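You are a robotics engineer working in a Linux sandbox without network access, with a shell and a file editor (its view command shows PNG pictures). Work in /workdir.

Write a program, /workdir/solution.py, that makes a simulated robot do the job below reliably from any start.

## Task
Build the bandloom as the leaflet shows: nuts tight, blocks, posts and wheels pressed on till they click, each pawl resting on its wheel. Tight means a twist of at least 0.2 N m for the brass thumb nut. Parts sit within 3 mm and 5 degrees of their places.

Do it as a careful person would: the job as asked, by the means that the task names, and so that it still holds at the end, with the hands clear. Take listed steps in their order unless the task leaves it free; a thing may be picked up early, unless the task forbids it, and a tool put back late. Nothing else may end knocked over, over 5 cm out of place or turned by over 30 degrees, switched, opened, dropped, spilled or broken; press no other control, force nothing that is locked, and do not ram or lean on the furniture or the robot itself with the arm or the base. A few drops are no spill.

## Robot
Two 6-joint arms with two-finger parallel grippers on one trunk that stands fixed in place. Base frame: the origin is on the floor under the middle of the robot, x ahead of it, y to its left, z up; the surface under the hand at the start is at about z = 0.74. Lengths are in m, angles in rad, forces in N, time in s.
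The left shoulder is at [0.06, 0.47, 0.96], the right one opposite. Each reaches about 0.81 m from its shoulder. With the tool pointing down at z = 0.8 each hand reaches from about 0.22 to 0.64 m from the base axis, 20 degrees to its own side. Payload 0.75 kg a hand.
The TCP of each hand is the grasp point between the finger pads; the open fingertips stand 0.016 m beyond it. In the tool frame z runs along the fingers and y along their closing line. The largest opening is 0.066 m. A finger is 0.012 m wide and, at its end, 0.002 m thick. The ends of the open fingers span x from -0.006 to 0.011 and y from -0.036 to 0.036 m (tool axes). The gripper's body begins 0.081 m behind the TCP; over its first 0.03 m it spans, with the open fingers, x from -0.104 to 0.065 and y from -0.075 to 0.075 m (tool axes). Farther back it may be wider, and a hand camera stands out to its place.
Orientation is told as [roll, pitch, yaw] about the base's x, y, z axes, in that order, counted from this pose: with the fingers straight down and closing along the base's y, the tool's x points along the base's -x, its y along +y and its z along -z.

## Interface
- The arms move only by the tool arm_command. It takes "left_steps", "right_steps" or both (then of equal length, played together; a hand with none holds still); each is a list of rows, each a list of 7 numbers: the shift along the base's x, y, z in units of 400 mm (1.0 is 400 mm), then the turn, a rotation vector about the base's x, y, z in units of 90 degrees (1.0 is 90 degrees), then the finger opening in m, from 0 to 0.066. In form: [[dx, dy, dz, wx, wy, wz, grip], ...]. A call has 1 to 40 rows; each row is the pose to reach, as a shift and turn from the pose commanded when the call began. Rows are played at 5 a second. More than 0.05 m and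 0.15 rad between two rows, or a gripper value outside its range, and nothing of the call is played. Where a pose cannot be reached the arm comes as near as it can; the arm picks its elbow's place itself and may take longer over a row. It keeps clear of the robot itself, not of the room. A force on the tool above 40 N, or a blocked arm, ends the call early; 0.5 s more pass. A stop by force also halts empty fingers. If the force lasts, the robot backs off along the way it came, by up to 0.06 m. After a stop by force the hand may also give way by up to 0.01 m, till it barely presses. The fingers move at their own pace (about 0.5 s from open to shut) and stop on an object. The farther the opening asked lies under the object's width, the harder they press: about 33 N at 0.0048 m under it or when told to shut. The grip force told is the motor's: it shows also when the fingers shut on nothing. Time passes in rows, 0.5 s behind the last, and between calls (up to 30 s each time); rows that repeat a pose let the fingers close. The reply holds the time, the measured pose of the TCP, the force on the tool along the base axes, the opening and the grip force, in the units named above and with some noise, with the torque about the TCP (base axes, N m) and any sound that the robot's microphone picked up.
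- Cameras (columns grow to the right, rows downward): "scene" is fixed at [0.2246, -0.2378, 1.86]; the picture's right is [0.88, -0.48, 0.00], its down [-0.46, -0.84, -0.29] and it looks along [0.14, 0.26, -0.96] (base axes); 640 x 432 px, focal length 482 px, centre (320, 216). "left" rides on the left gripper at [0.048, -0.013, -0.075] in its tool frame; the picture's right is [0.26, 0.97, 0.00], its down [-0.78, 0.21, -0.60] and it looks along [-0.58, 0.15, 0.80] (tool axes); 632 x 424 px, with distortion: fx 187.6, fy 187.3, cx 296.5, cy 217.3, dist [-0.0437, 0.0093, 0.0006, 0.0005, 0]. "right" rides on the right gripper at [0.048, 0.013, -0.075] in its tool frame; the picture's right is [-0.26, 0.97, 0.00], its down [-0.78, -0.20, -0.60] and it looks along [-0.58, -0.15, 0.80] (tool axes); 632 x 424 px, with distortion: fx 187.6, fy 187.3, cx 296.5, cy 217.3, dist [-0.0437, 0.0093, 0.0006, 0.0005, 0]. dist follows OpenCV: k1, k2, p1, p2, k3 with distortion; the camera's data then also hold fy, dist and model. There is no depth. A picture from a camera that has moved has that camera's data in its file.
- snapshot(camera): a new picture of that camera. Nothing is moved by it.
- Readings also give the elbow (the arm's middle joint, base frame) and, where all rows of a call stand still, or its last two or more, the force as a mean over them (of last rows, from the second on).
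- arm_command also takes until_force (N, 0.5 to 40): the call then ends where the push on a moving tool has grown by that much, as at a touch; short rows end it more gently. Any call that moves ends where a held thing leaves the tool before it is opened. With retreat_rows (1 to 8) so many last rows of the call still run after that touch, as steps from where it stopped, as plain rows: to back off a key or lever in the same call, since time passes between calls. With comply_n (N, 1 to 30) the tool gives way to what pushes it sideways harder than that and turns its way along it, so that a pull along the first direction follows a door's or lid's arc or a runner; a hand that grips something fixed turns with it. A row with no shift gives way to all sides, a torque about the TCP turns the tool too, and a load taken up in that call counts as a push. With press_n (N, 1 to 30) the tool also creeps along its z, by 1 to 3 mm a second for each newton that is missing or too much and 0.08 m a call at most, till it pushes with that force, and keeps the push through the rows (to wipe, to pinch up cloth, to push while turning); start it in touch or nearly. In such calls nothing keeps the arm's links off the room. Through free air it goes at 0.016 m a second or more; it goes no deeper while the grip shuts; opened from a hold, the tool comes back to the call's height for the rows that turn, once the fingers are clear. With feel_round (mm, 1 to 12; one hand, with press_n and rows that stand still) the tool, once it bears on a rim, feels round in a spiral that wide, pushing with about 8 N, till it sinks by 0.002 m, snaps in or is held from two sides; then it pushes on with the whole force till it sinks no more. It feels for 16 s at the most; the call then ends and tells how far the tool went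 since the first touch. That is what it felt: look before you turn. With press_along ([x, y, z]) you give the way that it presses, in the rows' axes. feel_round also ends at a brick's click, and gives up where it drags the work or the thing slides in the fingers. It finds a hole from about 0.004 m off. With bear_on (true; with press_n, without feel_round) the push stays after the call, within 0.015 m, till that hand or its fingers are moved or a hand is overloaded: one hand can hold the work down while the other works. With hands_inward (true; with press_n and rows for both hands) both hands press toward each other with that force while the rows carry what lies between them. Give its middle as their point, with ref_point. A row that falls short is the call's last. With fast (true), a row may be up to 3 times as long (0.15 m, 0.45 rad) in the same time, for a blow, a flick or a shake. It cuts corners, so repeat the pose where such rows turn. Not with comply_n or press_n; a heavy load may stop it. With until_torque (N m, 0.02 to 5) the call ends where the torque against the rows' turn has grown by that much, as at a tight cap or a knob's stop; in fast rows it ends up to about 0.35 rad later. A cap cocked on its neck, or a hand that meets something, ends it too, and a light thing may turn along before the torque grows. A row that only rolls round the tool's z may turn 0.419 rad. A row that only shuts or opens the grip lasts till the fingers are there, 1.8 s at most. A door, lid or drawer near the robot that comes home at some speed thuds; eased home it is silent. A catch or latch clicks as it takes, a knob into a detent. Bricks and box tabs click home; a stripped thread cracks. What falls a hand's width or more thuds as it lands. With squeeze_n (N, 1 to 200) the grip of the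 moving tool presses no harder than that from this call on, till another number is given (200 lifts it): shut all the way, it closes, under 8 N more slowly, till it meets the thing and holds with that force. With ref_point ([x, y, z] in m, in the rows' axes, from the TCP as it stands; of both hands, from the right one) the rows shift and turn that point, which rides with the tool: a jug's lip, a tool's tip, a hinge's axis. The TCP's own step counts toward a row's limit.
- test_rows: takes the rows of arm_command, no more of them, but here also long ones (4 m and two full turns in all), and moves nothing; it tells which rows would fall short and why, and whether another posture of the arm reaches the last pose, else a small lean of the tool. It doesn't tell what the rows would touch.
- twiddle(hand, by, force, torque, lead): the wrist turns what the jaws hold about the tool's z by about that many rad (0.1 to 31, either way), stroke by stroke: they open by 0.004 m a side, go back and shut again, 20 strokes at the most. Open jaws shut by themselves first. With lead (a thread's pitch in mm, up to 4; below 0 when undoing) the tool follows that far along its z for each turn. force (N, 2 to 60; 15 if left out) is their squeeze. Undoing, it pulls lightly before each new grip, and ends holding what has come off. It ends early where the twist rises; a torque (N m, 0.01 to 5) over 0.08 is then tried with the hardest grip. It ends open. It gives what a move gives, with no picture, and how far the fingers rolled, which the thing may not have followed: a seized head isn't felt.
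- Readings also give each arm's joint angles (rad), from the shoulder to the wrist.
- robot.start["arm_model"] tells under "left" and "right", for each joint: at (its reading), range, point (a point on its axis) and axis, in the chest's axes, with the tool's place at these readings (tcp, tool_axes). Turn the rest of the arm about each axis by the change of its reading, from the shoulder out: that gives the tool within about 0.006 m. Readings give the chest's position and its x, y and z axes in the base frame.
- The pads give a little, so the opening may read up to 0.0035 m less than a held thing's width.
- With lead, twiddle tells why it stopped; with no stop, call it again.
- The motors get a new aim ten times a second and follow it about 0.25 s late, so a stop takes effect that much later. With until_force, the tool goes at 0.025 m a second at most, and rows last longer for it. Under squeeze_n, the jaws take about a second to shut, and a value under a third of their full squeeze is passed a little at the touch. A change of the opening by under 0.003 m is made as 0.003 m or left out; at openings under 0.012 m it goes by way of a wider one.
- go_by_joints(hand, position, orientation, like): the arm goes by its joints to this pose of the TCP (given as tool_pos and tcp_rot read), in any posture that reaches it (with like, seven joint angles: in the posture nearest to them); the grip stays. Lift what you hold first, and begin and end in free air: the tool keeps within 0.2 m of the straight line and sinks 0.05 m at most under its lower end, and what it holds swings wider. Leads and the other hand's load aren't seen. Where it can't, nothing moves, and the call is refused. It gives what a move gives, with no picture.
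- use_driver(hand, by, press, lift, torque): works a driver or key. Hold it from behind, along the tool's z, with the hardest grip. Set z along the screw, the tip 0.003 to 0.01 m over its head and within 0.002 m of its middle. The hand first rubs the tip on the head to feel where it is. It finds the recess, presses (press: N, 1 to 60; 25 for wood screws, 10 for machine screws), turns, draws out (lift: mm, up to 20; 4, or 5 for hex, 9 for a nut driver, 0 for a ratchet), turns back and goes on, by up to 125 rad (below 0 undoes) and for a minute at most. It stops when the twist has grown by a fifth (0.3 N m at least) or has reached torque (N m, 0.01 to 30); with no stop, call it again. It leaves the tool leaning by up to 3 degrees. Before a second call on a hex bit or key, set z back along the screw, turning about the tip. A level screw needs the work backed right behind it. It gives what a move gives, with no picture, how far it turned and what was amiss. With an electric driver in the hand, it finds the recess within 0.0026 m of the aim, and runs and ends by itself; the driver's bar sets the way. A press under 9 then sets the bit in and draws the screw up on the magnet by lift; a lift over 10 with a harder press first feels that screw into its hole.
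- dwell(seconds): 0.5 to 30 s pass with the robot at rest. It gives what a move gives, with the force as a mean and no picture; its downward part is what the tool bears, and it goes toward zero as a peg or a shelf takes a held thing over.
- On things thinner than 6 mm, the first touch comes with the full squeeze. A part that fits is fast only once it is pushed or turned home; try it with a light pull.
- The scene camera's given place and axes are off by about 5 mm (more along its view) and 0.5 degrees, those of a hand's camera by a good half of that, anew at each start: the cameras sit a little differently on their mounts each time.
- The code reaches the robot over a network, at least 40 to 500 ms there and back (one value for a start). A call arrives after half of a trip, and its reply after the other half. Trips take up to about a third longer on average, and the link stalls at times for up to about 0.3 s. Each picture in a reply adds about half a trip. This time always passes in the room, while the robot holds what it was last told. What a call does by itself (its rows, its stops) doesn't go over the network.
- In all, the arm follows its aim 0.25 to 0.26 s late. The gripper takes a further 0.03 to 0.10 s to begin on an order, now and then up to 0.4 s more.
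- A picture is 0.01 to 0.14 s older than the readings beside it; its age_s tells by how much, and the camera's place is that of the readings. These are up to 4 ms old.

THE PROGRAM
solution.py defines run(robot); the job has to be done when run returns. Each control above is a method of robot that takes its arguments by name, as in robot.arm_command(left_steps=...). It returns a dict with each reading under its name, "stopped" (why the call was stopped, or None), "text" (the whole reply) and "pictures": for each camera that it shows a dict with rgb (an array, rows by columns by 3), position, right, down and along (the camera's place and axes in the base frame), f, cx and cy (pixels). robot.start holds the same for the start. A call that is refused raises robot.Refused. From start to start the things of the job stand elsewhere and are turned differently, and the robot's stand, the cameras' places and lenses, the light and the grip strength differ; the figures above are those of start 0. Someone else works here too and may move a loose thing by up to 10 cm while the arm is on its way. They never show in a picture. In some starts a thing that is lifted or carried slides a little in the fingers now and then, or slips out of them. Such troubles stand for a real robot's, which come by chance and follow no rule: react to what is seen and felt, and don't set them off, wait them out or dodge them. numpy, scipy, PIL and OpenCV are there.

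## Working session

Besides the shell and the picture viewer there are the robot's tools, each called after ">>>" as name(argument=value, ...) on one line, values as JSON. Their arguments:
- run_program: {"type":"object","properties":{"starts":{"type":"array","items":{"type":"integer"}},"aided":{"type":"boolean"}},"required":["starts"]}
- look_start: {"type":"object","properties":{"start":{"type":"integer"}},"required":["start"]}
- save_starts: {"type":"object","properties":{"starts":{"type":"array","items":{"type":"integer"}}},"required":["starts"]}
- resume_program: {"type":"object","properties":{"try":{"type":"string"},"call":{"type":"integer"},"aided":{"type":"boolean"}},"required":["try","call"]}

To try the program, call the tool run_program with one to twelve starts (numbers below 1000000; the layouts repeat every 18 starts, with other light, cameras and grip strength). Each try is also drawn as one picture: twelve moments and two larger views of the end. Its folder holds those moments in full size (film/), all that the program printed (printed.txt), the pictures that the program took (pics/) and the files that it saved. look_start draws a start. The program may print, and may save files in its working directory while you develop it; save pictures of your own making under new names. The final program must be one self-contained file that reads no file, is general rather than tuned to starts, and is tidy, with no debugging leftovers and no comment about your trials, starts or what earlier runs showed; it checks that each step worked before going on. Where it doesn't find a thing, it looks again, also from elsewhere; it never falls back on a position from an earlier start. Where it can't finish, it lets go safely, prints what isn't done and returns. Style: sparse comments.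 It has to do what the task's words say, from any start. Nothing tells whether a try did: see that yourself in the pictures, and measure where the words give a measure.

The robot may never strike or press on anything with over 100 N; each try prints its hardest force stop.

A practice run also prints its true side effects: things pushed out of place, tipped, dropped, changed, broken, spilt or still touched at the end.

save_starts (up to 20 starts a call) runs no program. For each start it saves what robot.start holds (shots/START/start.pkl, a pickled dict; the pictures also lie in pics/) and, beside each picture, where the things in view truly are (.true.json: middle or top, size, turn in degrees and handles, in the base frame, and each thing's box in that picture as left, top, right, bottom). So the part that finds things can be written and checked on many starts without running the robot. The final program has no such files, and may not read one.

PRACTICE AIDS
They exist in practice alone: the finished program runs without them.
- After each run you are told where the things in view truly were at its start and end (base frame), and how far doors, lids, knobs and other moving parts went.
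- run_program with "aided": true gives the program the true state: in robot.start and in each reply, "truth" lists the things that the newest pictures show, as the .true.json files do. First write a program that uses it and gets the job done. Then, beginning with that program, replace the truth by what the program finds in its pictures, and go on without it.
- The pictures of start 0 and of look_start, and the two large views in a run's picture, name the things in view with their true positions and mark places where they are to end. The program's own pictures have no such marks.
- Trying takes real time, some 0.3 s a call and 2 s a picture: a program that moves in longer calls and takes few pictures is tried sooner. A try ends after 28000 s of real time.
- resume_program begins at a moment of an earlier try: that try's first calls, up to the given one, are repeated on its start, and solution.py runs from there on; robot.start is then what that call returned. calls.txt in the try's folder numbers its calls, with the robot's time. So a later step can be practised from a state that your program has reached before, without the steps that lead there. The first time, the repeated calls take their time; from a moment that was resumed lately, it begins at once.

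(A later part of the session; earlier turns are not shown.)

View /tmp/a.png

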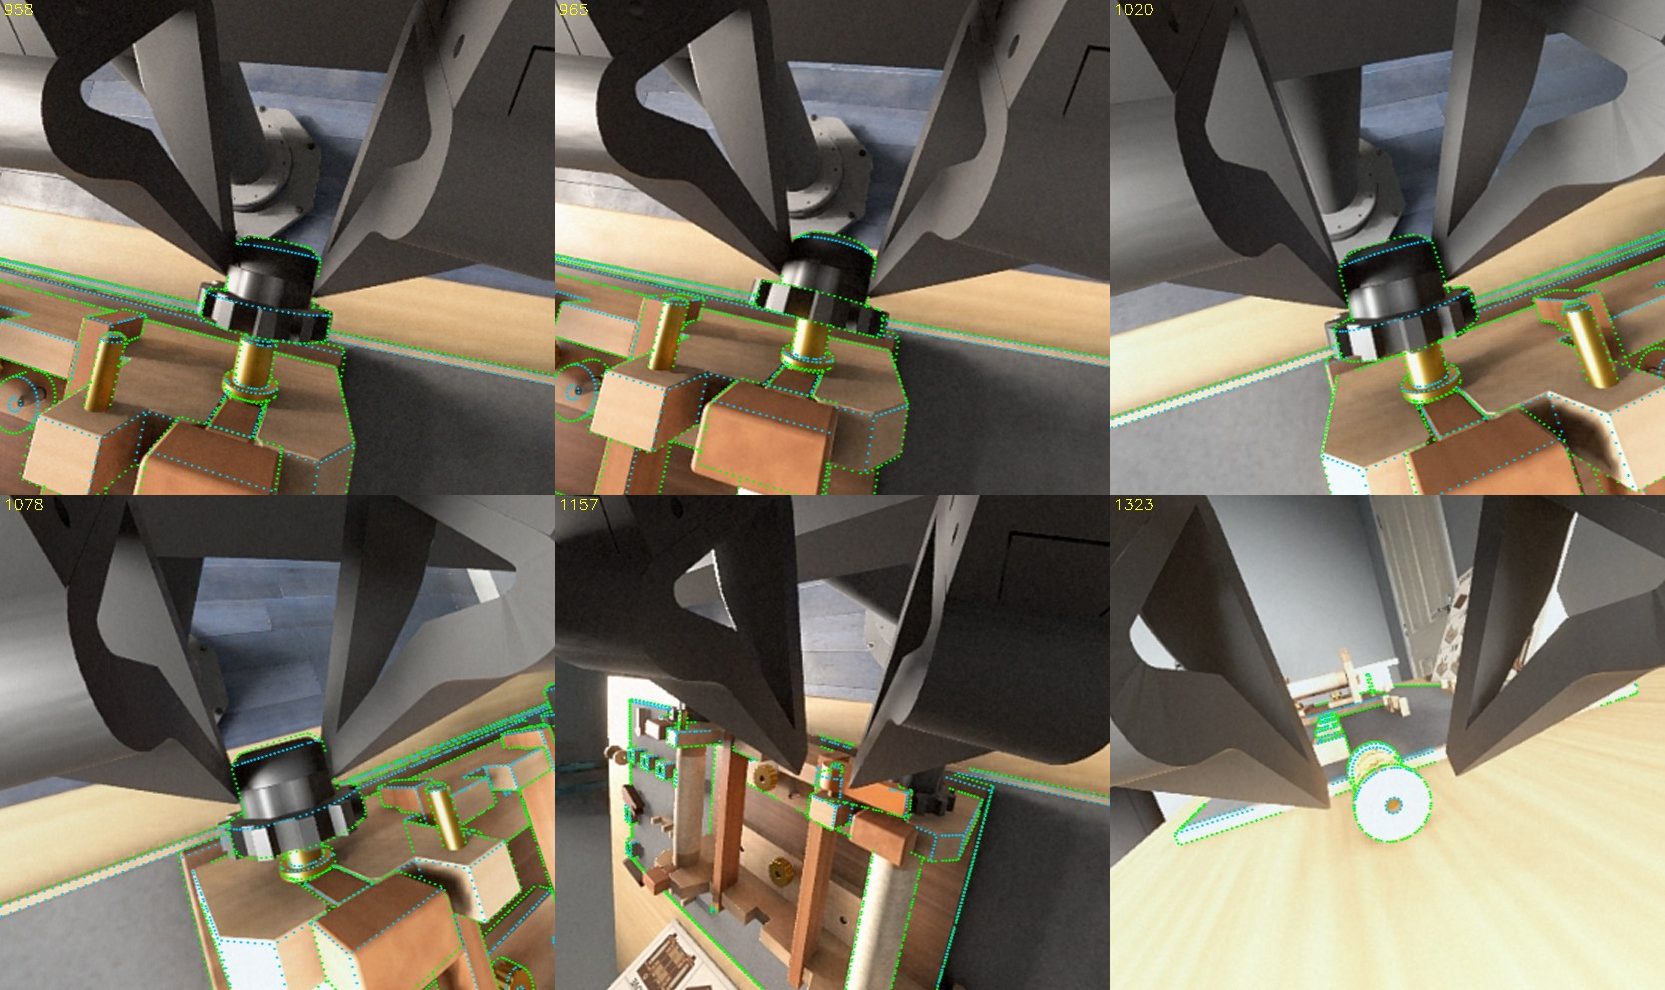

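```bash
cd /workdir; wc -l src/*.py dev/*.py; cat src/a_geom.py src/b_parts.py
```

```text
   280 src/a_geom.py
   185 src/b_parts.py
   246 src/c_see.py
   230 src/d_arm.py
   103 src/e_calibrate.py
   269 src/f_find.py
   100 src/g_room.py
   197 src/h_plan.py
   260 src/i_eyes.py
   121 src/j_hands.py
   257 src/k_build.py
    27 src/l_run.py
    79 dev/bundle.py
    67 dev/bundle2.py
    15 dev/cal0.py
     8 dev/ck.py
    10 dev/debug.py
    64 dev/dry.py
    33 dev/ds.py
    10 dev/ed.py
    34 dev/exp1.py
    25 dev/exp2.py
    16 dev/exp3.py
    26 dev/exp4.py
    15 dev/exp_common.py
    57 dev/explore_lib.py
    20 dev/fing.py
    45 dev/fing2.py
    33 dev/fing3.py
    59 dev/fing4.py
    21 dev/fr.py
    81 dev/harness.py
    30 dev/hv.py
    50 dev/kin.py
    51 dev/kinfit.py
     7 dev/lay.py
    44 dev/leaf.py
    24 dev/lib.py
    25 dev/lib0.py
    15 dev/mont.py
   119 dev/param_parts.py
    10 dev/pl.py
    15 dev/plot.py
    28 dev/r2.py
    15 dev/scene0.py
    22 dev/show.py
     6 dev/t.py
    16 dev/t_aim.py
    30 dev/t_all.py
    36 dev/t_ard.py
    14 dev/t_area.py
     5 dev/t_b.py
    18 dev/t_cal.py
    30 dev/t_cal2.py
    30 dev/t_col.py
    12 dev/t_col2.py
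    14 dev/t_doubt.py
    38 dev/t_find0.py
    25 dev/t_find1.py
    34 dev/t_free.py
    25 dev/t_glide.py
    17 dev/t_hue.py
    14 dev/t_lay.py
    12 dev/t_leaf.py
    10 dev/t_lines.py
    18 dev/t_mat.py
     8 dev/t_mount.py
     8 dev/t_opt.py
    32 dev/t_plan.py
    17 dev/t_rel.py
    13 dev/t_show.py
     7 dev/t_site.py
    55 dev/t_vol.py
    16 dev/t_z.py
    27 dev/util.py
     7 dev/v.py
    23 dev/x_e1.py
    16 dev/x_g.py
    19 dev/x_j.py
    31 dev/x_n.py
    14 dev/x_noise.py
     7 dev/x_s.py
    50 dev/x_survey.py
    32 dev/xlib.py
  4234 total
"""Builds the bandloom: the left arm assembles, the right arm feeds parts and steadies the work.

Parts are found by fitting their edge models to the pictures. Lengths are in metres, shapes are given in millimetres.
"""
import copy
import functools
import itertools
import re

import cv2
import numpy as np
from scipy.linalg import block_diag
from scipy.optimize import linprog
from scipy.spatial import ConvexHull
from scipy.spatial.transform import Rotation

MM = 1e-3
PI = np.pi
EX, EY, EZ = np.eye(3)


# ---------------------------------------------------------------- rigid motions

def unit(v):
    v = np.asarray(v, float)
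    return v / np.maximum(np.linalg.norm(v, axis=-1, keepdims=True), 1e-12)


def norm(v):
    return float(np.linalg.norm(v))


def expm(w):
    w = np.array(w, float)
    if w.ndim == 1:
        return cv2.Rodrigues(w)[0]
    return Rotation.from_rotvec(w.reshape(-1, 3)).as_matrix().reshape(w.shape + (3,))


def logm(R):
    return Rotation.from_matrix(R).as_rotvec()


def pose(R=np.eye(3), p=np.zeros(3)):
    """One pose, or a stack of them; the helpers below take stacks too."""
    p = np.asarray(p)
    T = np.zeros(max(R.shape[:-2], p.shape[:-1], key=len) + (4, 4))
    T[..., :3, :3], T[..., :3, 3], T[..., 3, 3] = R, p, 1
    return T


def shift(x=0.0, y=0.0, z=0.0):
    return pose(p=(x, y, z))


def at_mm(x=0.0, y=0.0, z=0.0):
    return shift(x * MM, y * MM, z * MM)


def turn(axis, angle):
    return pose(expm(np.multiply.outer(angle, axis)))


def inv(T):
    R = np.swapaxes(T[..., :3, :3], -1, -2)
    return pose(R, -(R @ T[..., :3, 3:])[..., 0])


def apply(T, P):
    P = np.asarray(P)
    return P @ np.swapaxes(T[..., :3, :3], -1, -2) + (T[..., :3, 3] if P.ndim == 1 else T[..., None, :3, 3])


def moved(T, d):
    return pose(T[..., :3, :3], T[..., :3, 3] + d)


def nudged(T, x):
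    """T shifted by x[:3] and turned by x[3:] about its own origin, both in world axes."""
    return pose(expm(x[..., 3:]) @ T[..., :3, :3], T[..., :3, 3] + x[..., :3])


def diff(A, B):
    """The x for which nudged(B, x) is A."""
    return np.concatenate([A[..., :3, 3] - B[..., :3, 3], logm(A[..., :3, :3] @ np.swapaxes(B[..., :3, :3], -1, -2))], -1)


def between(A, B, s):
    return nudged(A, np.multiply.outer(s, diff(B, A)))


def grid(*axes):
    return np.stack(np.meshgrid(*axes, indexing='ij'), -1).reshape(-1, len(axes))


def best_of(scores):
    return np.unravel_index(np.argmax(scores), np.shape(scores))


def wrap(a):
    return (a + PI) % (2 * PI) - PI


def heading(v):
    return float(np.arctan2(v[1], v[0]))


def angle(a, b):
    return np.arccos(np.clip((unit(a) * unit(b)).sum(-1), -1, 1))


def swing(a, b):
    """The least rotation that takes the direction a to b."""
    axis = np.cross(a, b)
    return expm(unit(axis if norm(axis) > 1e-9 else np.cross(a, (0.6, 0.64, 0.48))) * angle(a, b))


# ---------------------------------------------------------------- shapes

UPRIGHT = turn(EX, PI / 2)


class Shape:
    """Convex pieces for sight lines and collisions, and sampled edges for matching pictures."""

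    def __init__(self, step=2.0):
        self.step = step
        self.hulls, self.rows, self.lines, self.skins = [], [], 0, {}

    def count(self, length):
        return max(1, int(round(length / self.step)))

    def edge(self, a, b, n1, n2, smooth=False, line=None):
        n = self.count(norm(b - a) / MM)
        self.lines += line is None
        P = a + (np.arange(n)[:, None] + 0.5) / n * (b - a)
        rest = np.r_[unit(b - a), n1, n2, smooth, self.lines, norm(b - a) / n]
        self.rows.append(np.c_[P, np.tile(rest, (n, 1))])

    def prism(self, outline, z0, z1, at=np.eye(4), solid=True, hole=False):
        """A counter-clockwise outline drawn out from z0 to z1."""
        Q = np.array(outline, float)
        lo, hi = (apply(at, np.c_[Q, np.full(len(Q), z)] * MM) for z in (z0, z1))
        up = at[:3, 2]
        N = np.cross(unit(np.roll(lo, -1, 0) - lo), up) * (-1 if hole else 1)
        for P, cap in ((lo, -up), (hi, up)):
            for i in range(len(Q)):
                self.edge(P[i], P[(i + 1) % len(Q)], N[i], cap, line=None if N[i] @ N[i - 1] < 0.9 or i == 0 else 0)
        for i in range(len(Q)):
            self.edge(lo[i], hi[i], N[i - 1], N[i], smooth=N[i] @ N[i - 1] > 0.9)
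        if solid and not hole:
            for piece in convex_pieces(Q):
                self.hulls.append(np.r_[lo[piece], hi[piece]])
        return self

    def box(self, x0, x1, y0, y1, z0, z1, at=np.eye(4), **how):
        return self.prism([(x0, y0), (x1, y0), (x1, y1), (x0, y1)], z0, z1, at, **how)

    def lathe(self, profile, at=np.eye(4), solid=True):
        """A profile of (radius, height) pairs, from the bottom up, turned round z."""
        Q = np.array(profile, float)
        n = int(np.clip(8 * round(Q[:, 0].max() / 2.5), 16, 40))
        D = unit(np.diff(np.r_[[[0, Q[0, 1]]], Q, [[0, Q[-1, 1]]]], axis=0))

        def ring(r, z, a, origin=1.0):
            return np.c_[r * np.cos(a), r * np.sin(a), np.full(len(a), z)] @ at[:3, :3].T + at[:3, 3] * origin

        a = np.arange(n + 1) * 2 * PI / n
        N = [ring(d[1], -d[0], a + PI / n, 0.0) for d in D]
        rings = [ring(r * MM * (1 + 3.3 / n ** 2), z * MM, a) for r, z in Q]
        for k, P in enumerate(rings):
            for i in range(n):
                self.edge(P[i], P[i + 1], N[k][i], N[k + 1][i], line=0 if i else None)
            if k and Q[k, 1] > Q[k - 1, 1] + 0.01:
                for i in range(n):
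                    self.edge(rings[k - 1][i + 1], P[i + 1], N[k][i], N[k][i + 1], smooth=True)
                if solid:
                    self.hulls.append(np.r_[rings[k - 1][:n:n // 8], P[:n:n // 8]] if n < 24 else
                                      np.concatenate([ring(r * MM, z * MM, np.arange(12) * PI / 6) for r, z in Q[k - 1:k + 1]]))
        return self

    def circle(self, r, z, at=np.eye(4), facing=1):
        """The mouth of a hole."""
        a = np.arange(13) * PI / 6
        P = apply(at, np.c_[r * 1.023 * np.cos(a), r * 1.023 * np.sin(a), np.full(13, z)] * MM)
        for i in range(12):
            self.edge(P[i], P[i + 1], at[:3, 2] * facing, at[:3, 2] * facing, line=0 if i else None)
        return self

    def solid(self, points, at=np.eye(4)):
        self.hulls.append(apply(at, np.array(points, float) * MM))
        return self

    def block(self, xs, ys, zs, at=np.eye(4)):
        """A box that takes up room but has no edges to match."""
        return self.solid(grid(xs, ys, zs), at)

    def done(self):
        E = np.concatenate(self.rows) if self.rows else np.zeros((0, 15))
        self.P, self.T, self.N1, self.N2 = (E[:, i:i + 3] for i in (0, 3, 6, 9))
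        self.smooth, self.line, self.length = E[:, 12] > 0, E[:, 13].astype(int), E[:, 14]
        planes = [ConvexHull(h).equations for h in self.hulls]
        planes = [p[np.unique(p.round(5), axis=0, return_index=True)[1]] for p in planes]
        self.planes = np.concatenate(planes).astype(np.float32)
        self.first = np.cumsum([0] + [len(p) for p in planes[:-1]])
        self.corners = np.concatenate(self.hulls)
        self.corners = self.corners[ConvexHull(self.corners).vertices]
        self.lo, self.hi = self.corners.min(0), self.corners.max(0)
        self.middle = (self.lo + self.hi) / 2
        self.exposed = self.distance(self.P + (self.N1 + self.N2) * 3e-4) > -1e-4 if len(self.hulls) > 1 else np.ones(len(E), bool)
        self.radius = np.linalg.norm(self.corners - self.middle, axis=1).max()
        return self

    def skin(self, spacing):
        """Points all over the surface."""
        if spacing not in self.skins:
            corners, points = np.concatenate(self.hulls), []
            for h in self.hulls:
                for a, b, c in h[ConvexHull(h).simplices]:
                    n = int(1.5 * max(norm(a - b), norm(b - c), norm(a - c)) / spacing) + 1
                    i, j = np.triu_indices(n + 1)
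                    points.append(a + np.outer(i, b - a) / n + np.outer(n - j, c - a) / n)
            P = np.concatenate([corners] + points)
            P = P[self.distance(P) > -1e-4]
            P = P[np.unique(np.floor(P / spacing + 0.37), axis=0, return_index=True)[1]]
            self.skins[spacing] = np.unique(np.r_[self.corners, P], axis=0)
        return self.skins[spacing]

    def distance(self, P):
        """A lower bound of each point's distance to the shape, negative inside."""
        d = self.planes[:, :3] @ P.T.astype(np.float32) + self.planes[:, 3:]
        return np.maximum.reduceat(d, self.first, axis=0).min(0)

    def hides(self, P, eye, grow=-0.00025):
        """Which of the sight lines from the eye to P pass through the shape."""
        out = np.zeros(len(P), bool)
        ray = P - eye
        with np.errstate(divide='ignore', invalid='ignore'):
            u, v = (self.lo - abs(grow) - eye) / ray, (self.hi + abs(grow) - eye) / ray
            near = np.flatnonzero(np.fmax(np.minimum(u, v).max(1), 0) < np.fmin(np.maximum(u, v).min(1), 1))
            if len(near):
                a = (self.planes[:, :3] @ eye + self.planes[:, 3] - grow).astype(np.float32)[:, None]
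                b = self.planes[:, :3] @ ray[near].T.astype(np.float32) + np.float32(1e-12)
                t = -a / b
                enter = np.maximum.reduceat(np.where(b < 0, t, 0), self.first, axis=0)
                leave = np.minimum.reduceat(np.where(b > 0, t, 1), self.first, axis=0)
                out[near] = (np.maximum(enter, 0) < np.minimum(leave, 1)).any(0)
        return out


def convex_pieces(Q):
    """Index lists of convex polygons that tile the counter-clockwise outline Q."""
    def bend(a, b, c):
        return (b[0] - a[0]) * (c[1] - b[1]) - (b[1] - a[1]) * (c[0] - b[0])

    def convex(ids):
        return all(bend(Q[ids[i - 2]], Q[ids[i - 1]], Q[ids[i]]) > -1e-9 for i in range(len(ids)))

    left, pieces = list(range(len(Q))), []
    while not convex(left):
        ears = []
        for i in range(len(left)):
            a, b, c = ids = left[i - 1], left[i], left[(i + 1) % len(left)]
            if bend(Q[a], Q[b], Q[c]) > 1e-9 and not any(
                    min(bend(Q[a], Q[b], Q[j]), bend(Q[b], Q[c], Q[j]), bend(Q[c], Q[a], Q[j])) > -1e-9
                    for j in left if j not in ids):
                ears.append((norm(Q[a] - Q[c]), list(ids)))
        pieces.append(min(ears)[1])
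        left.remove(pieces[-1][1])
    pieces.append(left)
    merged = True
    while merged:
        merged = False
        for a, b in itertools.combinations(pieces, 2):
            both = sorted(set(a + b))
            if len(both) == len(a) + len(b) - 2 and convex(both):
                pieces = [p for p in pieces if p is not a and p is not b] + [both]
                merged = True
                break
    return pieces


# ---------------------------------------------------------------- the kit

TABLE, MAT = 0.740, 0.749
MID = -20.8


def mirrored(half):
    return half + [(-x, z) for x, z in reversed(half)]


def pin(shape, r, z0, z1, at):
    return shape.lathe([(r, z0), (r, z1 - 1), (r - 1, z1)], at)


def plate_shape():
    return Shape(3).box(-152, 152, -115.5, 115.5, -13.3, 0).block((-145, 145), (-108, 108), (-14.8, -13))


def base_shape():
    s = plate_shape()
    for x, y, r, h in PINS:
        pin(s, r, 0, h, at_mm(x, y))
    return s


def side_shape(eared):
    rise = [(92.9, 74.8), (90.9, 88.7), (73.8, 88.7)] if eared else [(79.8, 74.8)]
    half = [(148, 0), (148, 62.8), (138, 74.8), (121.5, 74.8), (121.5, 44.9), (108.5, 44.9), (108.5, 74.8)] + rise + [
        (69.9, 49.8), (61.4, 49.8), (61.4, 39.9), (48.6, 39.9), (48.6, 49.8), (10.4, 49.8), (10.4, 36.9)]
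    s = Shape().prism(mirrored(half), -6.7, 6.7, UPRIGHT).box(-85, 85, 6.7, 57, 0, 9.6)
    for x, y in ((-70, 27), (70, 27), (0, 42)):
        s.circle(3.45, 9.6, at_mm(x, y))
    for x in (-82, 82) if eared else ():
        pin(s, 2.9, 6.7, 25, at_mm(x, 0, 79.5) @ UPRIGHT)
    return s


def pawl_shape():
    eye = [(8.6 * np.cos(a), 8.6 * np.sin(a)) for a in np.linspace(0.565, 2 * PI - 0.694, 16)]
    tooth, tip = [(30, -5.5), (31, -8.4), (34.3, -8.4), (35, -5.5)], [(41.7, -5.5), (41.7, -0.1), (29.4, 1.5)]
    s = Shape(1.5).prism(eye + tooth + tip, -6, 6, solid=False).circle(3.2, 6).circle(3.2, -6, facing=-1)
    for outline in (eye, tooth, [eye[0], eye[-1]] + tip):
        s.solid([(x, y, z) for x, y in outline for z in (-6, 6)])
    return s


def wheel_shape():
    s = Shape(1.5).lathe([(15.4, 7.9), (15.4, 24.9), (11.9, 28)]).circle(6.2, 0, facing=-1)
    return s.lathe([(21.5, 0), (21.5, 7.9)])


def bored(profile):
    return Shape(1.5).lathe(profile).circle(3.4, profile[-1][1]).circle(3.4, profile[0][1], facing=-1)


def mat_shape():
    s = Shape(3).box(-173.3, 173.3, -431.6, 451.6, -9, -1.5).box(-170, 170, -427.8, 448, -1.5, 0)
    for x, y, a, b, h in SOCKETS:
        s.box(-a, a, -b, b, 0, h, at_mm(x, y), solid=False).box(5.7 - a, a - 5.7, 5.7 - b, b - 5.7, 0, h, at_mm(x, y), hole=True)
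    return s


def holder_shape(xs, half_length, inner, outer, h):
    s = Shape(1.5)
    for x in xs:
        s.box(x - half_length, x + half_length, inner, outer, 0, h).box(x - half_length, x + half_length, -outer, -inner, 0, h)
    return s


PINS = ([(x, MID + y, 2.6, 8.3) for x in (-70, 70) for y in (-55, 55)] + [(0, MID + y, 2.8, 20.8) for y in (-40, 40)]
        + [(70, 95.6, 2.8, 46)])
SOCKETS = [(-72.5, -191.7 - 60 * i, 13, 13.6, 17.7) for i in range(4)] + [(x, -408, 16.8, 12.9, 12.8) for x in (58.9, 133.7)]
HALF_TURN = turn(EZ, np.array([0, PI]))
ROUND = turn(EZ, np.arange(24) * PI / 12)


class Kind:
    """A sort of part: its shape, the turns that leave it the same, how it can lie, and where it can be pinched.

    ups are its own directions that point up at rest, the first `stands` of them firmly.
    A pinch is a point, the closing line and the width.
    """

    def __init__(self, name, shape, count=0, same=ROUND[:1], ups=(EZ,), stands=1, pinches=(), mass=0.01, centre=None):
        self.name, self.shape, self.count, self.same, self.mass = name, shape.done(), count, same, mass
        self.ups, self.stands = unit(ups), stands
        self.pinches = [(np.array(p) * MM, axis, w * MM) for p, axis, w in pinches]
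        self.centre = self.shape.middle if centre is None else np.array(centre) * MM
        self.round = len(same) >= len(ROUND)

    def resting(self, up, yaw, xy, level):
        """Poses with the centre over xy and the lowest point on the level."""
        R = expm(np.multiply.outer(yaw, EZ)) @ swing(up, EZ)
        z = level - (self.shape.corners @ up).min() + self.centre @ up
        return pose(R, np.concatenate([xy, np.broadcast_to(z, np.shape(xy)[:-1])[..., None]], -1) - R @ self.centre)

    def nearest(self, T, other):
        """The same placing as T, turned by a symmetry so that it is most like the other pose."""
        options = T @ self.same
        T = options[np.argmax((options[:, :3, :3] * other[:3, :3]).sum((1, 2)))]
        return pose(swing(other[:3, 2], T[:3, 2]) @ other[:3, :3], T[:3, 3]) if self.round else T


SIDE_PINCHES = ([((x, 0, z), EY, 13.4) for x, z in ((0, 26), (-26, 36), (26, 36))] + [((x, 44, 4.8), EZ, 9.6) for x in (-22, 22)]
                + [((x, 0, 24.9), EZ, 49.8) for x in (-26, 26)])
SIDE_UPS = [EZ, EY, (0, -0.78, -0.62)]
BASE = Kind('base', base_shape(), 1, mass=0.55, centre=(0, 0, -6.6))
PLAIN = Kind('plain side', side_shape(False), 1, ups=SIDE_UPS, pinches=SIDE_PINCHES, mass=0.2, centre=(0, 8, 25))
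EARED = Kind('eared side', side_shape(True), 1, ups=SIDE_UPS, pinches=SIDE_PINCHES, mass=0.2, centre=(0, 8, 26))
BRACE = Kind('brace', Shape().prism(mirrored([(74.1, 0), (74.1, 9.8), (89.8, 9.8), (89.8, 0), (99, 0), (99, 21.9)]), -5.7, 5.7, UPRIGHT),
             2, HALF_TURN, [EZ, EY, -EZ], 2, mass=0.03,
             pinches=[((x, 0, 11), axis, w) for x in (-50, -24, 0, 24, 50) for axis, w in ((EY, 11.4), (EZ, 21.9))])
BEAM = Kind('beam', Shape().lathe([(5, -93.4), (6, -92.4), (6, -72.9), (13.2, -72.9), (14.2, -71.9), (14.2, 71.9), (13.2, 72.9), (6, 72.9),
                                   (6, 90), (8.9, 90), (8.9, 92.5), (5.9, 92.5), (5.9, 106.1), (4.9, 107.1)]),
            2, ROUND, [EX], 0, [((0, 0, z), EY, 28.4) for z in (-40, -18, 4, 26, 48)], 0.07, (0, 0, 4))
BLOCK = Kind('block', Shape(1.5).box(-13.7, 13.7, -6.7, 6.7, 0, 14.5).box(-5.9, 5.9, -6.8, 6.8, -17.3, 0),
             4, HALF_TURN, [EY, -EZ, EZ, (0.91, 0, 0.41), EX], 2, centre=(0, 0, 1.8),
             pinches=[((0, 0, 7.2), EX, 27.4), ((0, 0, 7.2), EY, 13.4), ((0, 0, -9), EX, 11.8), ((0, 0, -9), EY, 13.6)])
POST = Kind('post', Shape(1.5).prism(mirrored([(15.9, 0), (11.9, 63.4), (4.9, 63.4), (4.9, 49.4)]), -7.9, 7.9, UPRIGHT)
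            .box(-9.8, 9.8, -6.7, 6.7, -11.7, 0), 2, HALF_TURN, [EY, (1, 0, 0.063), EZ, -EZ], 2, mass=0.02, centre=(0, 0, 23),
            pinches=[((0, 0, z), axis, w) for z in (9, 24, 40, 55) for axis, w in ((EX, 31.8 - 0.126 * z), (EY, 15.8))])
PAWL = Kind('pawl', pawl_shape(), 2, ups=[EZ, -EZ, EY, (-0.2, -1, 0)], stands=2, centre=(11, -1, 0),
            pinches=[((19, -1.4, 0), unit((0.07, 1, 0)), 8.4), ((0, 0, 0), EY, 17.2), ((2, 0, 0), EZ, 12), ((26, -1.8, 0), EZ, 12)])
WHEEL = Kind('wheel', wheel_shape(), 2, ROUND, [EZ, -EZ, (0.94, 0, -0.33)], 2, mass=0.03, centre=(0, 0, 11),
             pinches=[((0, 0, 18), EY, 30.8), ((0, 0, 4), EY, 46), ((4, 0, 14), EZ, 28)])
NUT = Kind('nut', bored([(7.7, -7), (7.7, -2.4), (13, -2.4), (13, 7)]), 2, ROUND, [EZ, -EZ, EX], 2, mass=0.04, centre=(0, 0, 1),
           pinches=[((0, 0, 2.3), EY, 25), ((3, 0, 0), EZ, 14)])
BOBBIN = Kind('bobbin', bored([(16, -27.5), (16, -22.3), (13.7, -22.3), (13.7, 22.3), (16, 22.3), (16, 27.5)]),
              1, np.r_[ROUND, turn(EX, PI) @ ROUND], [EZ, EX], mass=0.02,
              pinches=[((0, 0, 0), EY, 27.4), ((0, 0, 10), EY, 27.4), ((0, 0, 24), EY, 32), ((2, 0, 0), EZ, 55)])
HEDDLE = Kind('heddle', Shape().box(-100, 100, -3.6, 3.6, 0, 15.9).box(-60.7, 60.7, -3.6, 3.6, -66.2, -54.7)
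              .block((-57, 57), (-2, 2), (-54.7, 0)), 1, HALF_TURN, [EY], 0, mass=0.04, centre=(0, 0, -18),
              pinches=[((x, 0, 8), EY, 7.2) for x in (-28, 0, 28)] + [((x, 0, 8), EZ, 15.9) for x in (-72, 72)])
KINDS = [BASE, PLAIN, EARED, HEDDLE, BEAM, BRACE, POST, WHEEL, BOBBIN, BLOCK, NUT, PAWL]

SHEET = Kind('mat', mat_shape())
LEAFLET = Kind('leaflet', Shape(4).box(-150.5, 150.5, -205.5, 205.5, -3, 0), ups=[(0.866, 0, 0.5)])
PLATE = Kind('plate', plate_shape())
CRADLE, STAND = Kind('cradle', holder_shape((-50, 50), 5, 15, 21, 22)), Kind('stand', holder_shape((-45, 45), 5, 4.5, 12, 20))
FITTINGS = ([(Kind('socket', holder_shape((0,), a, b - 5.7, b, h).block((-a, 5.7 - a), (-b, b), (0, h)).block((a - 5.7, a), (-b, b), (0, h))),
              at_mm(x, y)) for x, y, a, b, h in SOCKETS] + [(CRADLE, at_mm(71, y)) for y in (-193.7, -255.7)] + [(STAND, at_mm(60.7, 205.7))])
HOLDERS = {BLOCK: [at_mm(x, y, h) @ turn(EZ, PI / 2) for x, y, _, _, h in SOCKETS[:4]], POST: [at_mm(x, y, h) for x, y, _, _, h in SOCKETS[4:]],
           BEAM: [T @ at_mm(z=21.3) @ turn(EY, -PI / 2) for kind, T in FITTINGS if kind is CRADLE], HEDDLE: [FITTINGS[-1][1] @ at_mm(z=69)]}
# For each kind: the colour map that shows it, that map's weight, and the merit from which a find is beyond doubt.
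LOOKS = {PLAIN: (2, 0.15, 0.65), EARED: (2, 0.15, 0.65), HEDDLE: (2, 0, 0.5), BEAM: (2, 0, 0.65), BRACE: (2, 0.4, 0.95), POST: (2, 0.4, 0.88),
         BLOCK: (2, 0.4, 0.92), PAWL: (2, 0.4, 0.92), NUT: (2, -0.4, 0.85), BOBBIN: (2, -0.4, 0.72), WHEEL: (3, 0.15, 0.63)}


# ---------------------------------------------------------------- the hand

def finger_shape(sign):
    """One finger in the tool's frame, with its pad at y = 0; its edges are the lines on its inner face."""
    def arc(x, y, z, r, a):
        return np.c_[x + r * np.cos(a), y - 0.1 * r * np.sin(a), z + r * np.sin(a)].tolist()

    rim = [(18.7, 5.8, -37.1), (9.1, -0.3, 15.5), (-1.2, -0.1, 16.1), (-24, 6.1, -49.5)]
    window = [(17, 7.5, -55.4), (-16.7, 6.85, -55.6), (2.5, 1.7, -1.8), (10.4, 6.2, -43.1), (16.7, 7, -49.7)]
    back = [(8.6, 1.7, 16.5), (19.5, 25, -37.5)]
    bulge = arc(19.2, 7.2, -50, 8.3, np.linspace(-1, 0.9, 8))
    holes = [arc(x, 7.6 + 0.02 * x, -61.9, 1.1, np.arange(9) * PI / 4) for x in (-11.1, 0.5, 12.3)]
    s = Shape(1.5)
    for line in [rim, window, back, bulge] + holes:
        P = np.array(line) * (1, sign, 1) * MM
        for a, b in zip(P, P[1:]):
            s.edge(a, b, -sign * EY, -sign * EY)
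    root = [rim[0], back[1], (-26, 7, -57), (-26, 27, -57)] + bulge + [(x + 0.4, 27, z) for x, _, z in bulge]
    for points in (rim + back + [(-1.2, 1.7, 16.1), (-24, 27, -49.5)], root, grid((-18, 19.3), (7.9, 28), (-56, -74))):
        s.solid(np.array(points) * (1, sign, 1))
    return s.done()


FINGERS = [finger_shape(1), finger_shape(-1)]
PALM = (Shape().block((-25, 28), (-75, 75), (-100, -70)).block((28, 67), (-25, 25), (-100, -70))
        .block((-118, -25), (-24, 24), (-142, -88)).block((-30, 30), (-32, 32), (-225, -100)).done())
RAIL = Shape().block((-25, 13), (-75, 75), (-100, -73)).done()
FOREARM = Shape().block((-36, 36), (-40, 40), (-30, 320)).done()
UPPER_ARM = Shape().block((-40, 90), (-55, 55), (0, 335)).done()
LIMBS = {shape: Kind('limb', shape) for shape in FINGERS + [RAIL]}
WIDEST = 0.066


def hand_solids(T, gap):
    return [(PALM, T), (FINGERS[0], T @ shift(y=gap / 2)), (FINGERS[1], T @ shift(y=-gap / 2))]
```

```bash
cd /workdir; cat src/k_build.py src/l_run.py dev/x_j.py
```

```text
# ---------------------------------------------------------------- building

TIGHT = 0.26


def dragged(T, pin, way, steps=6):
    """The base's poses while one of its pins is dragged straight along each of the ways."""
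    T, path = np.broadcast_to(T, (len(way), 4, 4)), []
    for _ in range(steps):
        r = T[:, :3, :3] @ pin * (1, 1, 0)
        spin = np.cross(r, way / steps) / (0.1 ** 2 + (r * r).sum(1, keepdims=True))
        T = nudged(T, np.c_[way / steps - np.cross(spin, r), spin])
        path.append(T)


class Builder(Hands):
    def __init__(self, robot):
        super().__init__(robot)
        self.steps, self.drags = goals(), 0

    def stretch(self, T):
        """How awkward the places on a base at these poses are for the arms."""
        places = [goal for step in self.steps for goal in step if goal.kind in (NUT, BLOCK, POST, BOBBIN)]
        P = apply(T, [goal.T[:3, 3] for goal in places])[..., :2]
        far = np.min([np.linalg.norm(P - arm.shoulder[:2], axis=-1) for arm in self.arms], 0)
        return ((far - [0.56 if goal.kind is NUT else 0.585 for goal in places]).clip(0) ** 2) @ [20000 if goal.kind is NUT else 600 for goal in places]

    def beside(self, T, things, margin):
        """For each pose of the base, which of the things are nearer to its outline than the margin."""
        return np.array([(abs(apply(inv(T), apply(t.T, t.shape.skin(0.01))))[..., :2] - PLATE.shape.hi[:2]).max(-1).min(-1) < margin for t in things])

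    def site_base(self):
        """Drags the base by a pin to where the arms reach its places, and clears the ground there first."""
        mat = self.things[0]
        for _ in range(12):
            small = [t for t in self.loose() if t.shape.radius < 0.06]
            fixed = [t for t in self.things[1:] if t not in small + self.loom]
            ways, best = grid(*[np.arange(-12, 13) * 0.01] * 2, [0]), (np.inf,)
            for x, y, _, h in PINS[:6]:
                pin = np.array([x, y, h]) * MM
                path = dragged(self.base.T, pin, ways)
                corners = apply(inv(mat.T) @ path[-1], PLATE.shape.corners)
                overhang = np.maximum(mat.shape.lo - corners, corners - mat.shape.hi)[..., :2].max((1, 2)).clip(0)
                near = self.beside(path[-1], small, 0.02) | self.beside(path[2], small, 0.005)
                cost = (self.stretch(path[-1]) + 0.7 * near.sum(0) + (overhang / 0.01) ** 2 + 4 * np.linalg.norm(ways, axis=1) + ways.any(1) * (0.7 + 2 * self.drags + 0.5 * (h < 20))
                        + 9 * (self.beside(path[-1], fixed, 0.012) | self.beside(path[2], fixed, 0.004)).sum(0)
                        + 99 * ways.any(1) * (norm((apply(self.base.T, pin) - self.arms[0].shoulder)[:2]) > 0.66))
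                i = np.argmin(cost)
                if cost[i] < best[0]:
                    best = cost[i], pin, ways[i], path[:, i], [t for t, close in zip(small, near[:, i]) if close]
            _, pin, way, path, blocking = best
            log('say', 'site', best[0], mm(pin, 0), mm(way, 0), 'stretch', self.stretch(self.base.T), self.stretch(path[-1]), [t.kind.name for t in blocking])  #dbg
            if blocking:
                self.put_aside(blocking[0], [(PLATE.shape, T @ at_mm(y=y)) for T in path[[2, -1]] for y in (0, -30)])
            elif way.any():
                self.drag(pin, way)
                self.drags += 1
            else:
                return
            log('checkpoint', self, 'site')  #dbg

    def drag(self, pin, way):
        arm, start = self.arms[0], apply(self.base.T, pin - 0.007 * EZ * (pin[2] > 0.02) - 0.006 * EZ * (pin[2] < 0.02))
        self.park(self.other(arm))
        out = unit((start - arm.shoulder) * (1, 1, 0))
        options = [pose(expm(np.cross(out, EZ) * tilt) @ expm(EZ * heading(out)) @ DOWN, start) @ pose(p=-TIP) for tilt in (0, 0.2, 0.4, 0.6)]
        T = next(T for T in options if slack(arm.joints(moved(T, np.array([0 * way, way, 0.03 * EZ])))).min() > 0.1)
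        G = inv(self.base.T) @ T
        self.travel(arm, T @ shift(z=-BACK), 0.02)
        self.look(arm)
        self.reach(arm, self.base, G)
        arm.set_grip(0)
        before = arm.tool()
        if arm.gap > 0.003:
            self.line(arm, moved(before, way), 0.005, push=unit(way) * 6)
            way = (arm.tool() - before)[:3, 3] * (1, 1, 0)
            self.base.T = dragged(self.base.T, pin, way[None], 30)[-1, 0]
        self.back_off(arm, 0.01)
        self.line(arm, moved(arm.tool(), 0.04 * EZ), grip=WIDEST)
        self.find_loom(arm.snapshot(), 0.024)
        self.look(arm)

    def insert(self, arm, goal, P):
        """Puts the held part into its place, searching under a light push where it sticks; P is its pose there, in the base's frame."""
        def tool(out, aside=0.0):
            return moved(self.base.T @ P, aside - np.multiply.outer(out, way)) @ inv(arm.hold)

        def off():
            return diff(inv(self.base.T) @ arm.held.T, P)

        def left():
            return -off()[:3] @ goal.way

        def go(out, free):
            self.line(arm, tool(out), 0.002)
            arm.steer(self.base.T[:3, :3] @ (off()[:3] * free))
            log('say', '  tap', mm(off()), arm.force)  #dbg

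        def spiral(out):
            s = np.linspace(0, 1, 38)
            angles, radii = 16 * s + self.rng.uniform(0, 2 * PI), 0.7 * stride * np.minimum(6 * s, 1.2 - 1.2 * s)
            aside = np.outer(radii * np.cos(angles), self.base.T[:3, 0]) + np.outer(radii * np.sin(angles), np.cross(way, self.base.T[:3, 0]))
            arm.sweep(arm.joints(tool(out - stride * (0.35 + 0.45 * s), aside)), np.zeros(3))

        way, upright = self.base.T[:3, :3] @ goal.way, goal.way[2] < 0
        out, stride = goal.depth, 0.008 if upright else 0.005
        self.park(self.other(arm))
        self.travel(arm, tool(goal.depth + 0.014))
        self.look(arm)
        for attempt in range(12):
            if attempt % 3 == 0:
                self.line(arm, tool(out + 0.004), 0.005)
                self.look(arm)
                self.settle(arm, tool(out + 0.002), 0.0006, 4)
                log('say', '  hover', mm(off()))  #dbg
            else:
                if upright and attempt % 3 == 2:
                    arm.feel(way)
                else:
                    spiral(out)
                self.check(arm)
                self.look(arm)
                log('say', '  felt' if upright and attempt % 3 == 2 else '  spiral', mm(off()), arm.force)  #dbg
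            while left() > 0.002:
                out = left()
                go(max(out - stride, -stride / 2), 1 - abs(goal.way))
                if left() > out - 0.4 * stride:
                    break
            out = left()
            if out < goal.play:
                break
        else:
            self.line(arm, tool(goal.depth + 0.014))
            raise Mishap(f'the {goal.kind.name} does not go in')
        if goal.kind in (BLOCK, POST, HEDDLE):
            self.look(arm)
            for _ in range(4):
                if abs(off()[1]) > 0.0011:
                    go(left() + 0.002, EY)

    def place(self, goal):
        if not goal.thing:
            if not self.held and not self.loose(goal.kind):
                self.search([goal.kind], (NEAR + FAR) / 2, 0.7, 12, 0.3)
            things = self.held or self.loose(goal.kind)
            if not things:
                raise Mishap(f'no {goal.kind.name} is to be found')
            arm, T = self.fetch(things, lambda planner: goal.station(planner, self.base, self.room()))
            arm.heard.clear()
            self.insert(arm, goal, inv(self.base.T) @ T)
            log('checkpoint', self, 'inserted ' + goal.kind.name)  #dbg
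            self.release(arm, goal)
        if goal.kind is NUT:
            self.screw(goal)
        elif not goal.done:
            self.press_home(goal)
        log('checkpoint', self, 'placed ' + goal.kind.name)  #dbg

    def release(self, arm, goal):
        thing = arm.held
        if goal.kind in (BLOCK, POST):
            self.press(arm, self.base.T[:3, :3] @ goal.way, 24)
        self.let_go(arm)
        goal.thing, goal.done = thing, arm.snapped if goal.kind in (NUT, BLOCK, POST, WHEEL) else True
        thing.T = goal.kind.nearest(self.base.T @ goal.T @ shift(z=goal.thread), thing.T)
        self.look(arm, thing)
        log('say', '  placed', mm(diff(inv(self.base.T) @ thing.T, goal.kind.nearest(goal.T, inv(self.base.T) @ thing.T))), '%.2f' % thing.fit)  #dbg
        thing.T = goal.kind.nearest(self.base.T @ goal.T, thing.T)
        self.loom.append(thing)

    def press(self, arm, way, limit):
        """Pushes harder and harder until the part snaps in or gives way, and then only lightly."""
        q, start = arm.q, arm.tool()
        for force in range(6, 60, 4):
            if arm.snapped or arm.stopped or force > 6 and -arm.force @ way > limit or (arm.tool() - start)[:3, 3] @ way > 0.008:
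                break
            arm.play([arm.pushing(q, way * force)] * 3)
            log('say', '  press', force, mm(diff(inv(self.base.T) @ arm.tool(), inv(self.base.T) @ start)[:3]), arm.force)  #dbg
        arm.play(np.linspace(arm.aim, arm.pushing(arm.q, 4 * way), 4)[1:])

    def approach(self, place, gap, leans):
        """Takes the hand that suits best to just behind a pose of the fingertips, given in the base's frame, leaning if need be.

        Returns the arm and the tool's pose at that place.
        """
        def cost(arm, G, lean):
            T = self.base.T @ G
            reach = awkwardness(arm.joints(np.array([T, T @ shift(z=-BACK)]))).max() + norm(lean) ** 2
            return reach + tightness(room.clearance(hand_solids(T @ shift(z=-0.006), gap), 0.01)) if reach < np.inf else reach

        room = self.room()
        options = [(arm, place @ pose(expm(lean)) @ flip @ pose(p=-TIP), lean) for arm in self.arms for flip in HALF_TURN for lean in np.array(leans)]
        arm, G, _ = min(options, key=lambda option: cost(*option))
        self.park(self.other(arm))
        self.travel(arm, self.base.T @ G @ shift(z=-BACK), gap)
        self.look(arm)
        return arm, G

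    def press_home(self, goal):
        """Pushes a block or a post down with the fingertips, or pinches a wheel against the side's wall."""
        x, y, z = goal.T[:3, 3]
        if goal.kind is WHEEL:
            place = pose(expm(-0.27 * np.sign(x) * EZ) @ DOWN, (x + 0.0165 * np.sign(x), y - 0.0065, z + 0.003))
            arm, G = self.approach(place, WIDEST, np.outer((0, -0.3, 0.3), EY))
            arm.heard.clear()
            self.reach(arm, self.base, G)
            arm.set_grip(0)
            log('say', '  pinch', mm(arm.gap), arm.squeeze, mm(diff(inv(self.base.T) @ arm.tool(), G)))  #dbg
            self.back_off(arm, WIDEST)
        else:
            place = pose(expm(PI / 2 * EZ * (goal.kind is POST)) @ DOWN, (x, y, z + goal.kind.shape.hi[2] + 0.006))
            arm, G = self.approach(place, 0.015 if goal.kind is POST else 0.003, LEANS[:17])
            arm.heard.clear()
            self.reach(arm, self.base, G)
            self.line(arm, moved(arm.tool(), -0.004 * EZ), 0.002)
            self.press(arm, -EZ, 33)
            self.line(arm, arm.tool() @ shift(z=-BACK))
        goal.done = arm.snapped
        if not goal.done:
            raise Mishap(f'the {goal.kind.name} does not click')

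    def screw(self, goal):
        """Runs the nut down its stud, stroke by stroke, and near the end in short steps while watching the twist."""
        def joints(rolls, height=0.0):
            level = pose(DOWN, (self.base.T @ goal.T)[:3, 3] + (goal.thread + height) * EZ)
            return arm.joints(level @ turn(EZ, rolls - arm.joints(level)[5]) @ pose(p=-TIP))

        nut, idle, twist = goal.thing, [0.1], 0.0
        arm, _ = self.approach(pose(DOWN, goal.T[:3, 3] + 0.013 * EZ), 0.032, [(0, 0, 0)])
        for _ in range(14):
            arm.glide([joints(arm.q[5], 0.013)], grip=0.032)
            arm.roll(-2.8)
            nut.T = self.base.T @ goal.T @ shift(z=goal.thread)
            self.look(arm)
            arm.glide([joints(-2.8, 0.006), joints(-2.8)], 0.004)
            arm.settle(joints(-2.8), 0.001)
            arm.set_grip(0)
            gap, start, roll = arm.gap, apply(arm.tool(), TIP), -2.8
            while abs(gap - 0.025) < 0.003 and roll < 2.75 and twist < TIGHT and arm.gap > 0.023 and norm(apply(arm.tool(), TIP) - start) < 0.006:
                step = min(0.08 if twist > 0.07 else 0.28 if goal.thread < 0.003 else 5.6, 2.8 - roll)
                path, roll = joints(np.linspace(roll, roll + step, int(step / 0.14) + 2)), roll + step
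                turned = arm.sweep(path, -6 * EZ, **{'until_torque': 0.2} if step > 1 else {})
                twist = arm.torque[2] - np.median(idle) if turned else max(twist, 0.1)
                idle += [arm.torque[2]] if turned and twist < 0.07 else []
                log('say', '  twist', '%.2f %.2f' % (arm.q[5], twist), mm(apply(inv(arm.tool()), nut.T[:3, 3])), mm(arm.gap)) if twist > 0.07 or step > 1 else 0  #dbg
                if not turned:
                    break
            goal.thread = max(goal.thread - (arm.q[5] + 2.8) / (2 * PI) * MM, 0.0)
            arm.glide([arm.q])
            arm.set_grip(0.032)
            if twist >= TIGHT:
                goal.thread, goal.done = 0.0, True
                return self.line(arm, arm.tool() @ shift(z=-BACK))
        raise Mishap('the nut does not come tight')


# ---------------------------------------------------------------- the job

class Job(Builder):
    def persist(self, action, *details, keep=None, tries=8):
        """Repeats the action until it works; a part of the kind to keep may stay in the hand for one more try."""
        for self.failures in range(tries):
            try:
                self.get_clear()
                for thing in self.held:
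                    if thing.kind is not keep or self.failures % 2 == 0 and self.failures:
                        self.put_aside(thing)
                self.take_stock()
                return action(*details)
            except Mishap as mishap:
                trouble = mishap
                log('say', 'MISHAP', mishap)  #dbg
        raise trouble

    def get_clear(self):
        """Draws a hand back from whatever it has run into or lost."""
        for arm in self.arms:
            if arm.stopped and not arm.held:
                self.line(arm, arm.tool() @ shift(z=-BACK))
            elif arm.stopped:
                self.line(arm, moved(arm.tool(), 0.02 * EZ))
exec(open('/workdir/dev/harness.py').read())
UPTO=10
def run(robot):
    job,resumed=begin(robot,Job)
    try:
        if not resumed: job.survey();checkpoint(job,'survey')
        if len(job.loom)==1 and not any(t.kind in (PLAIN,EARED) for t in job.held): job.persist(job.site_base)
        for goal in sum(job.steps[:UPTO],[]):
            if goal.done: continue
            arm=next((a for a in job.arms if a.held),None)
            try:
                if arm and resumed and norm((arm.held.T-job.base.T@goal.T)[:3,3])<.009: job.release(arm,goal)
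                if not goal.done: job.persist(job.place,goal,keep=goal.kind,tries=3)
            except Mishap as m:
                say('GAVE UP',goal.kind.name,m)
                if job.held: break
        job.take_stock()
    except Exception: say(traceback.format_exc()[-600:])
    savelog()
```

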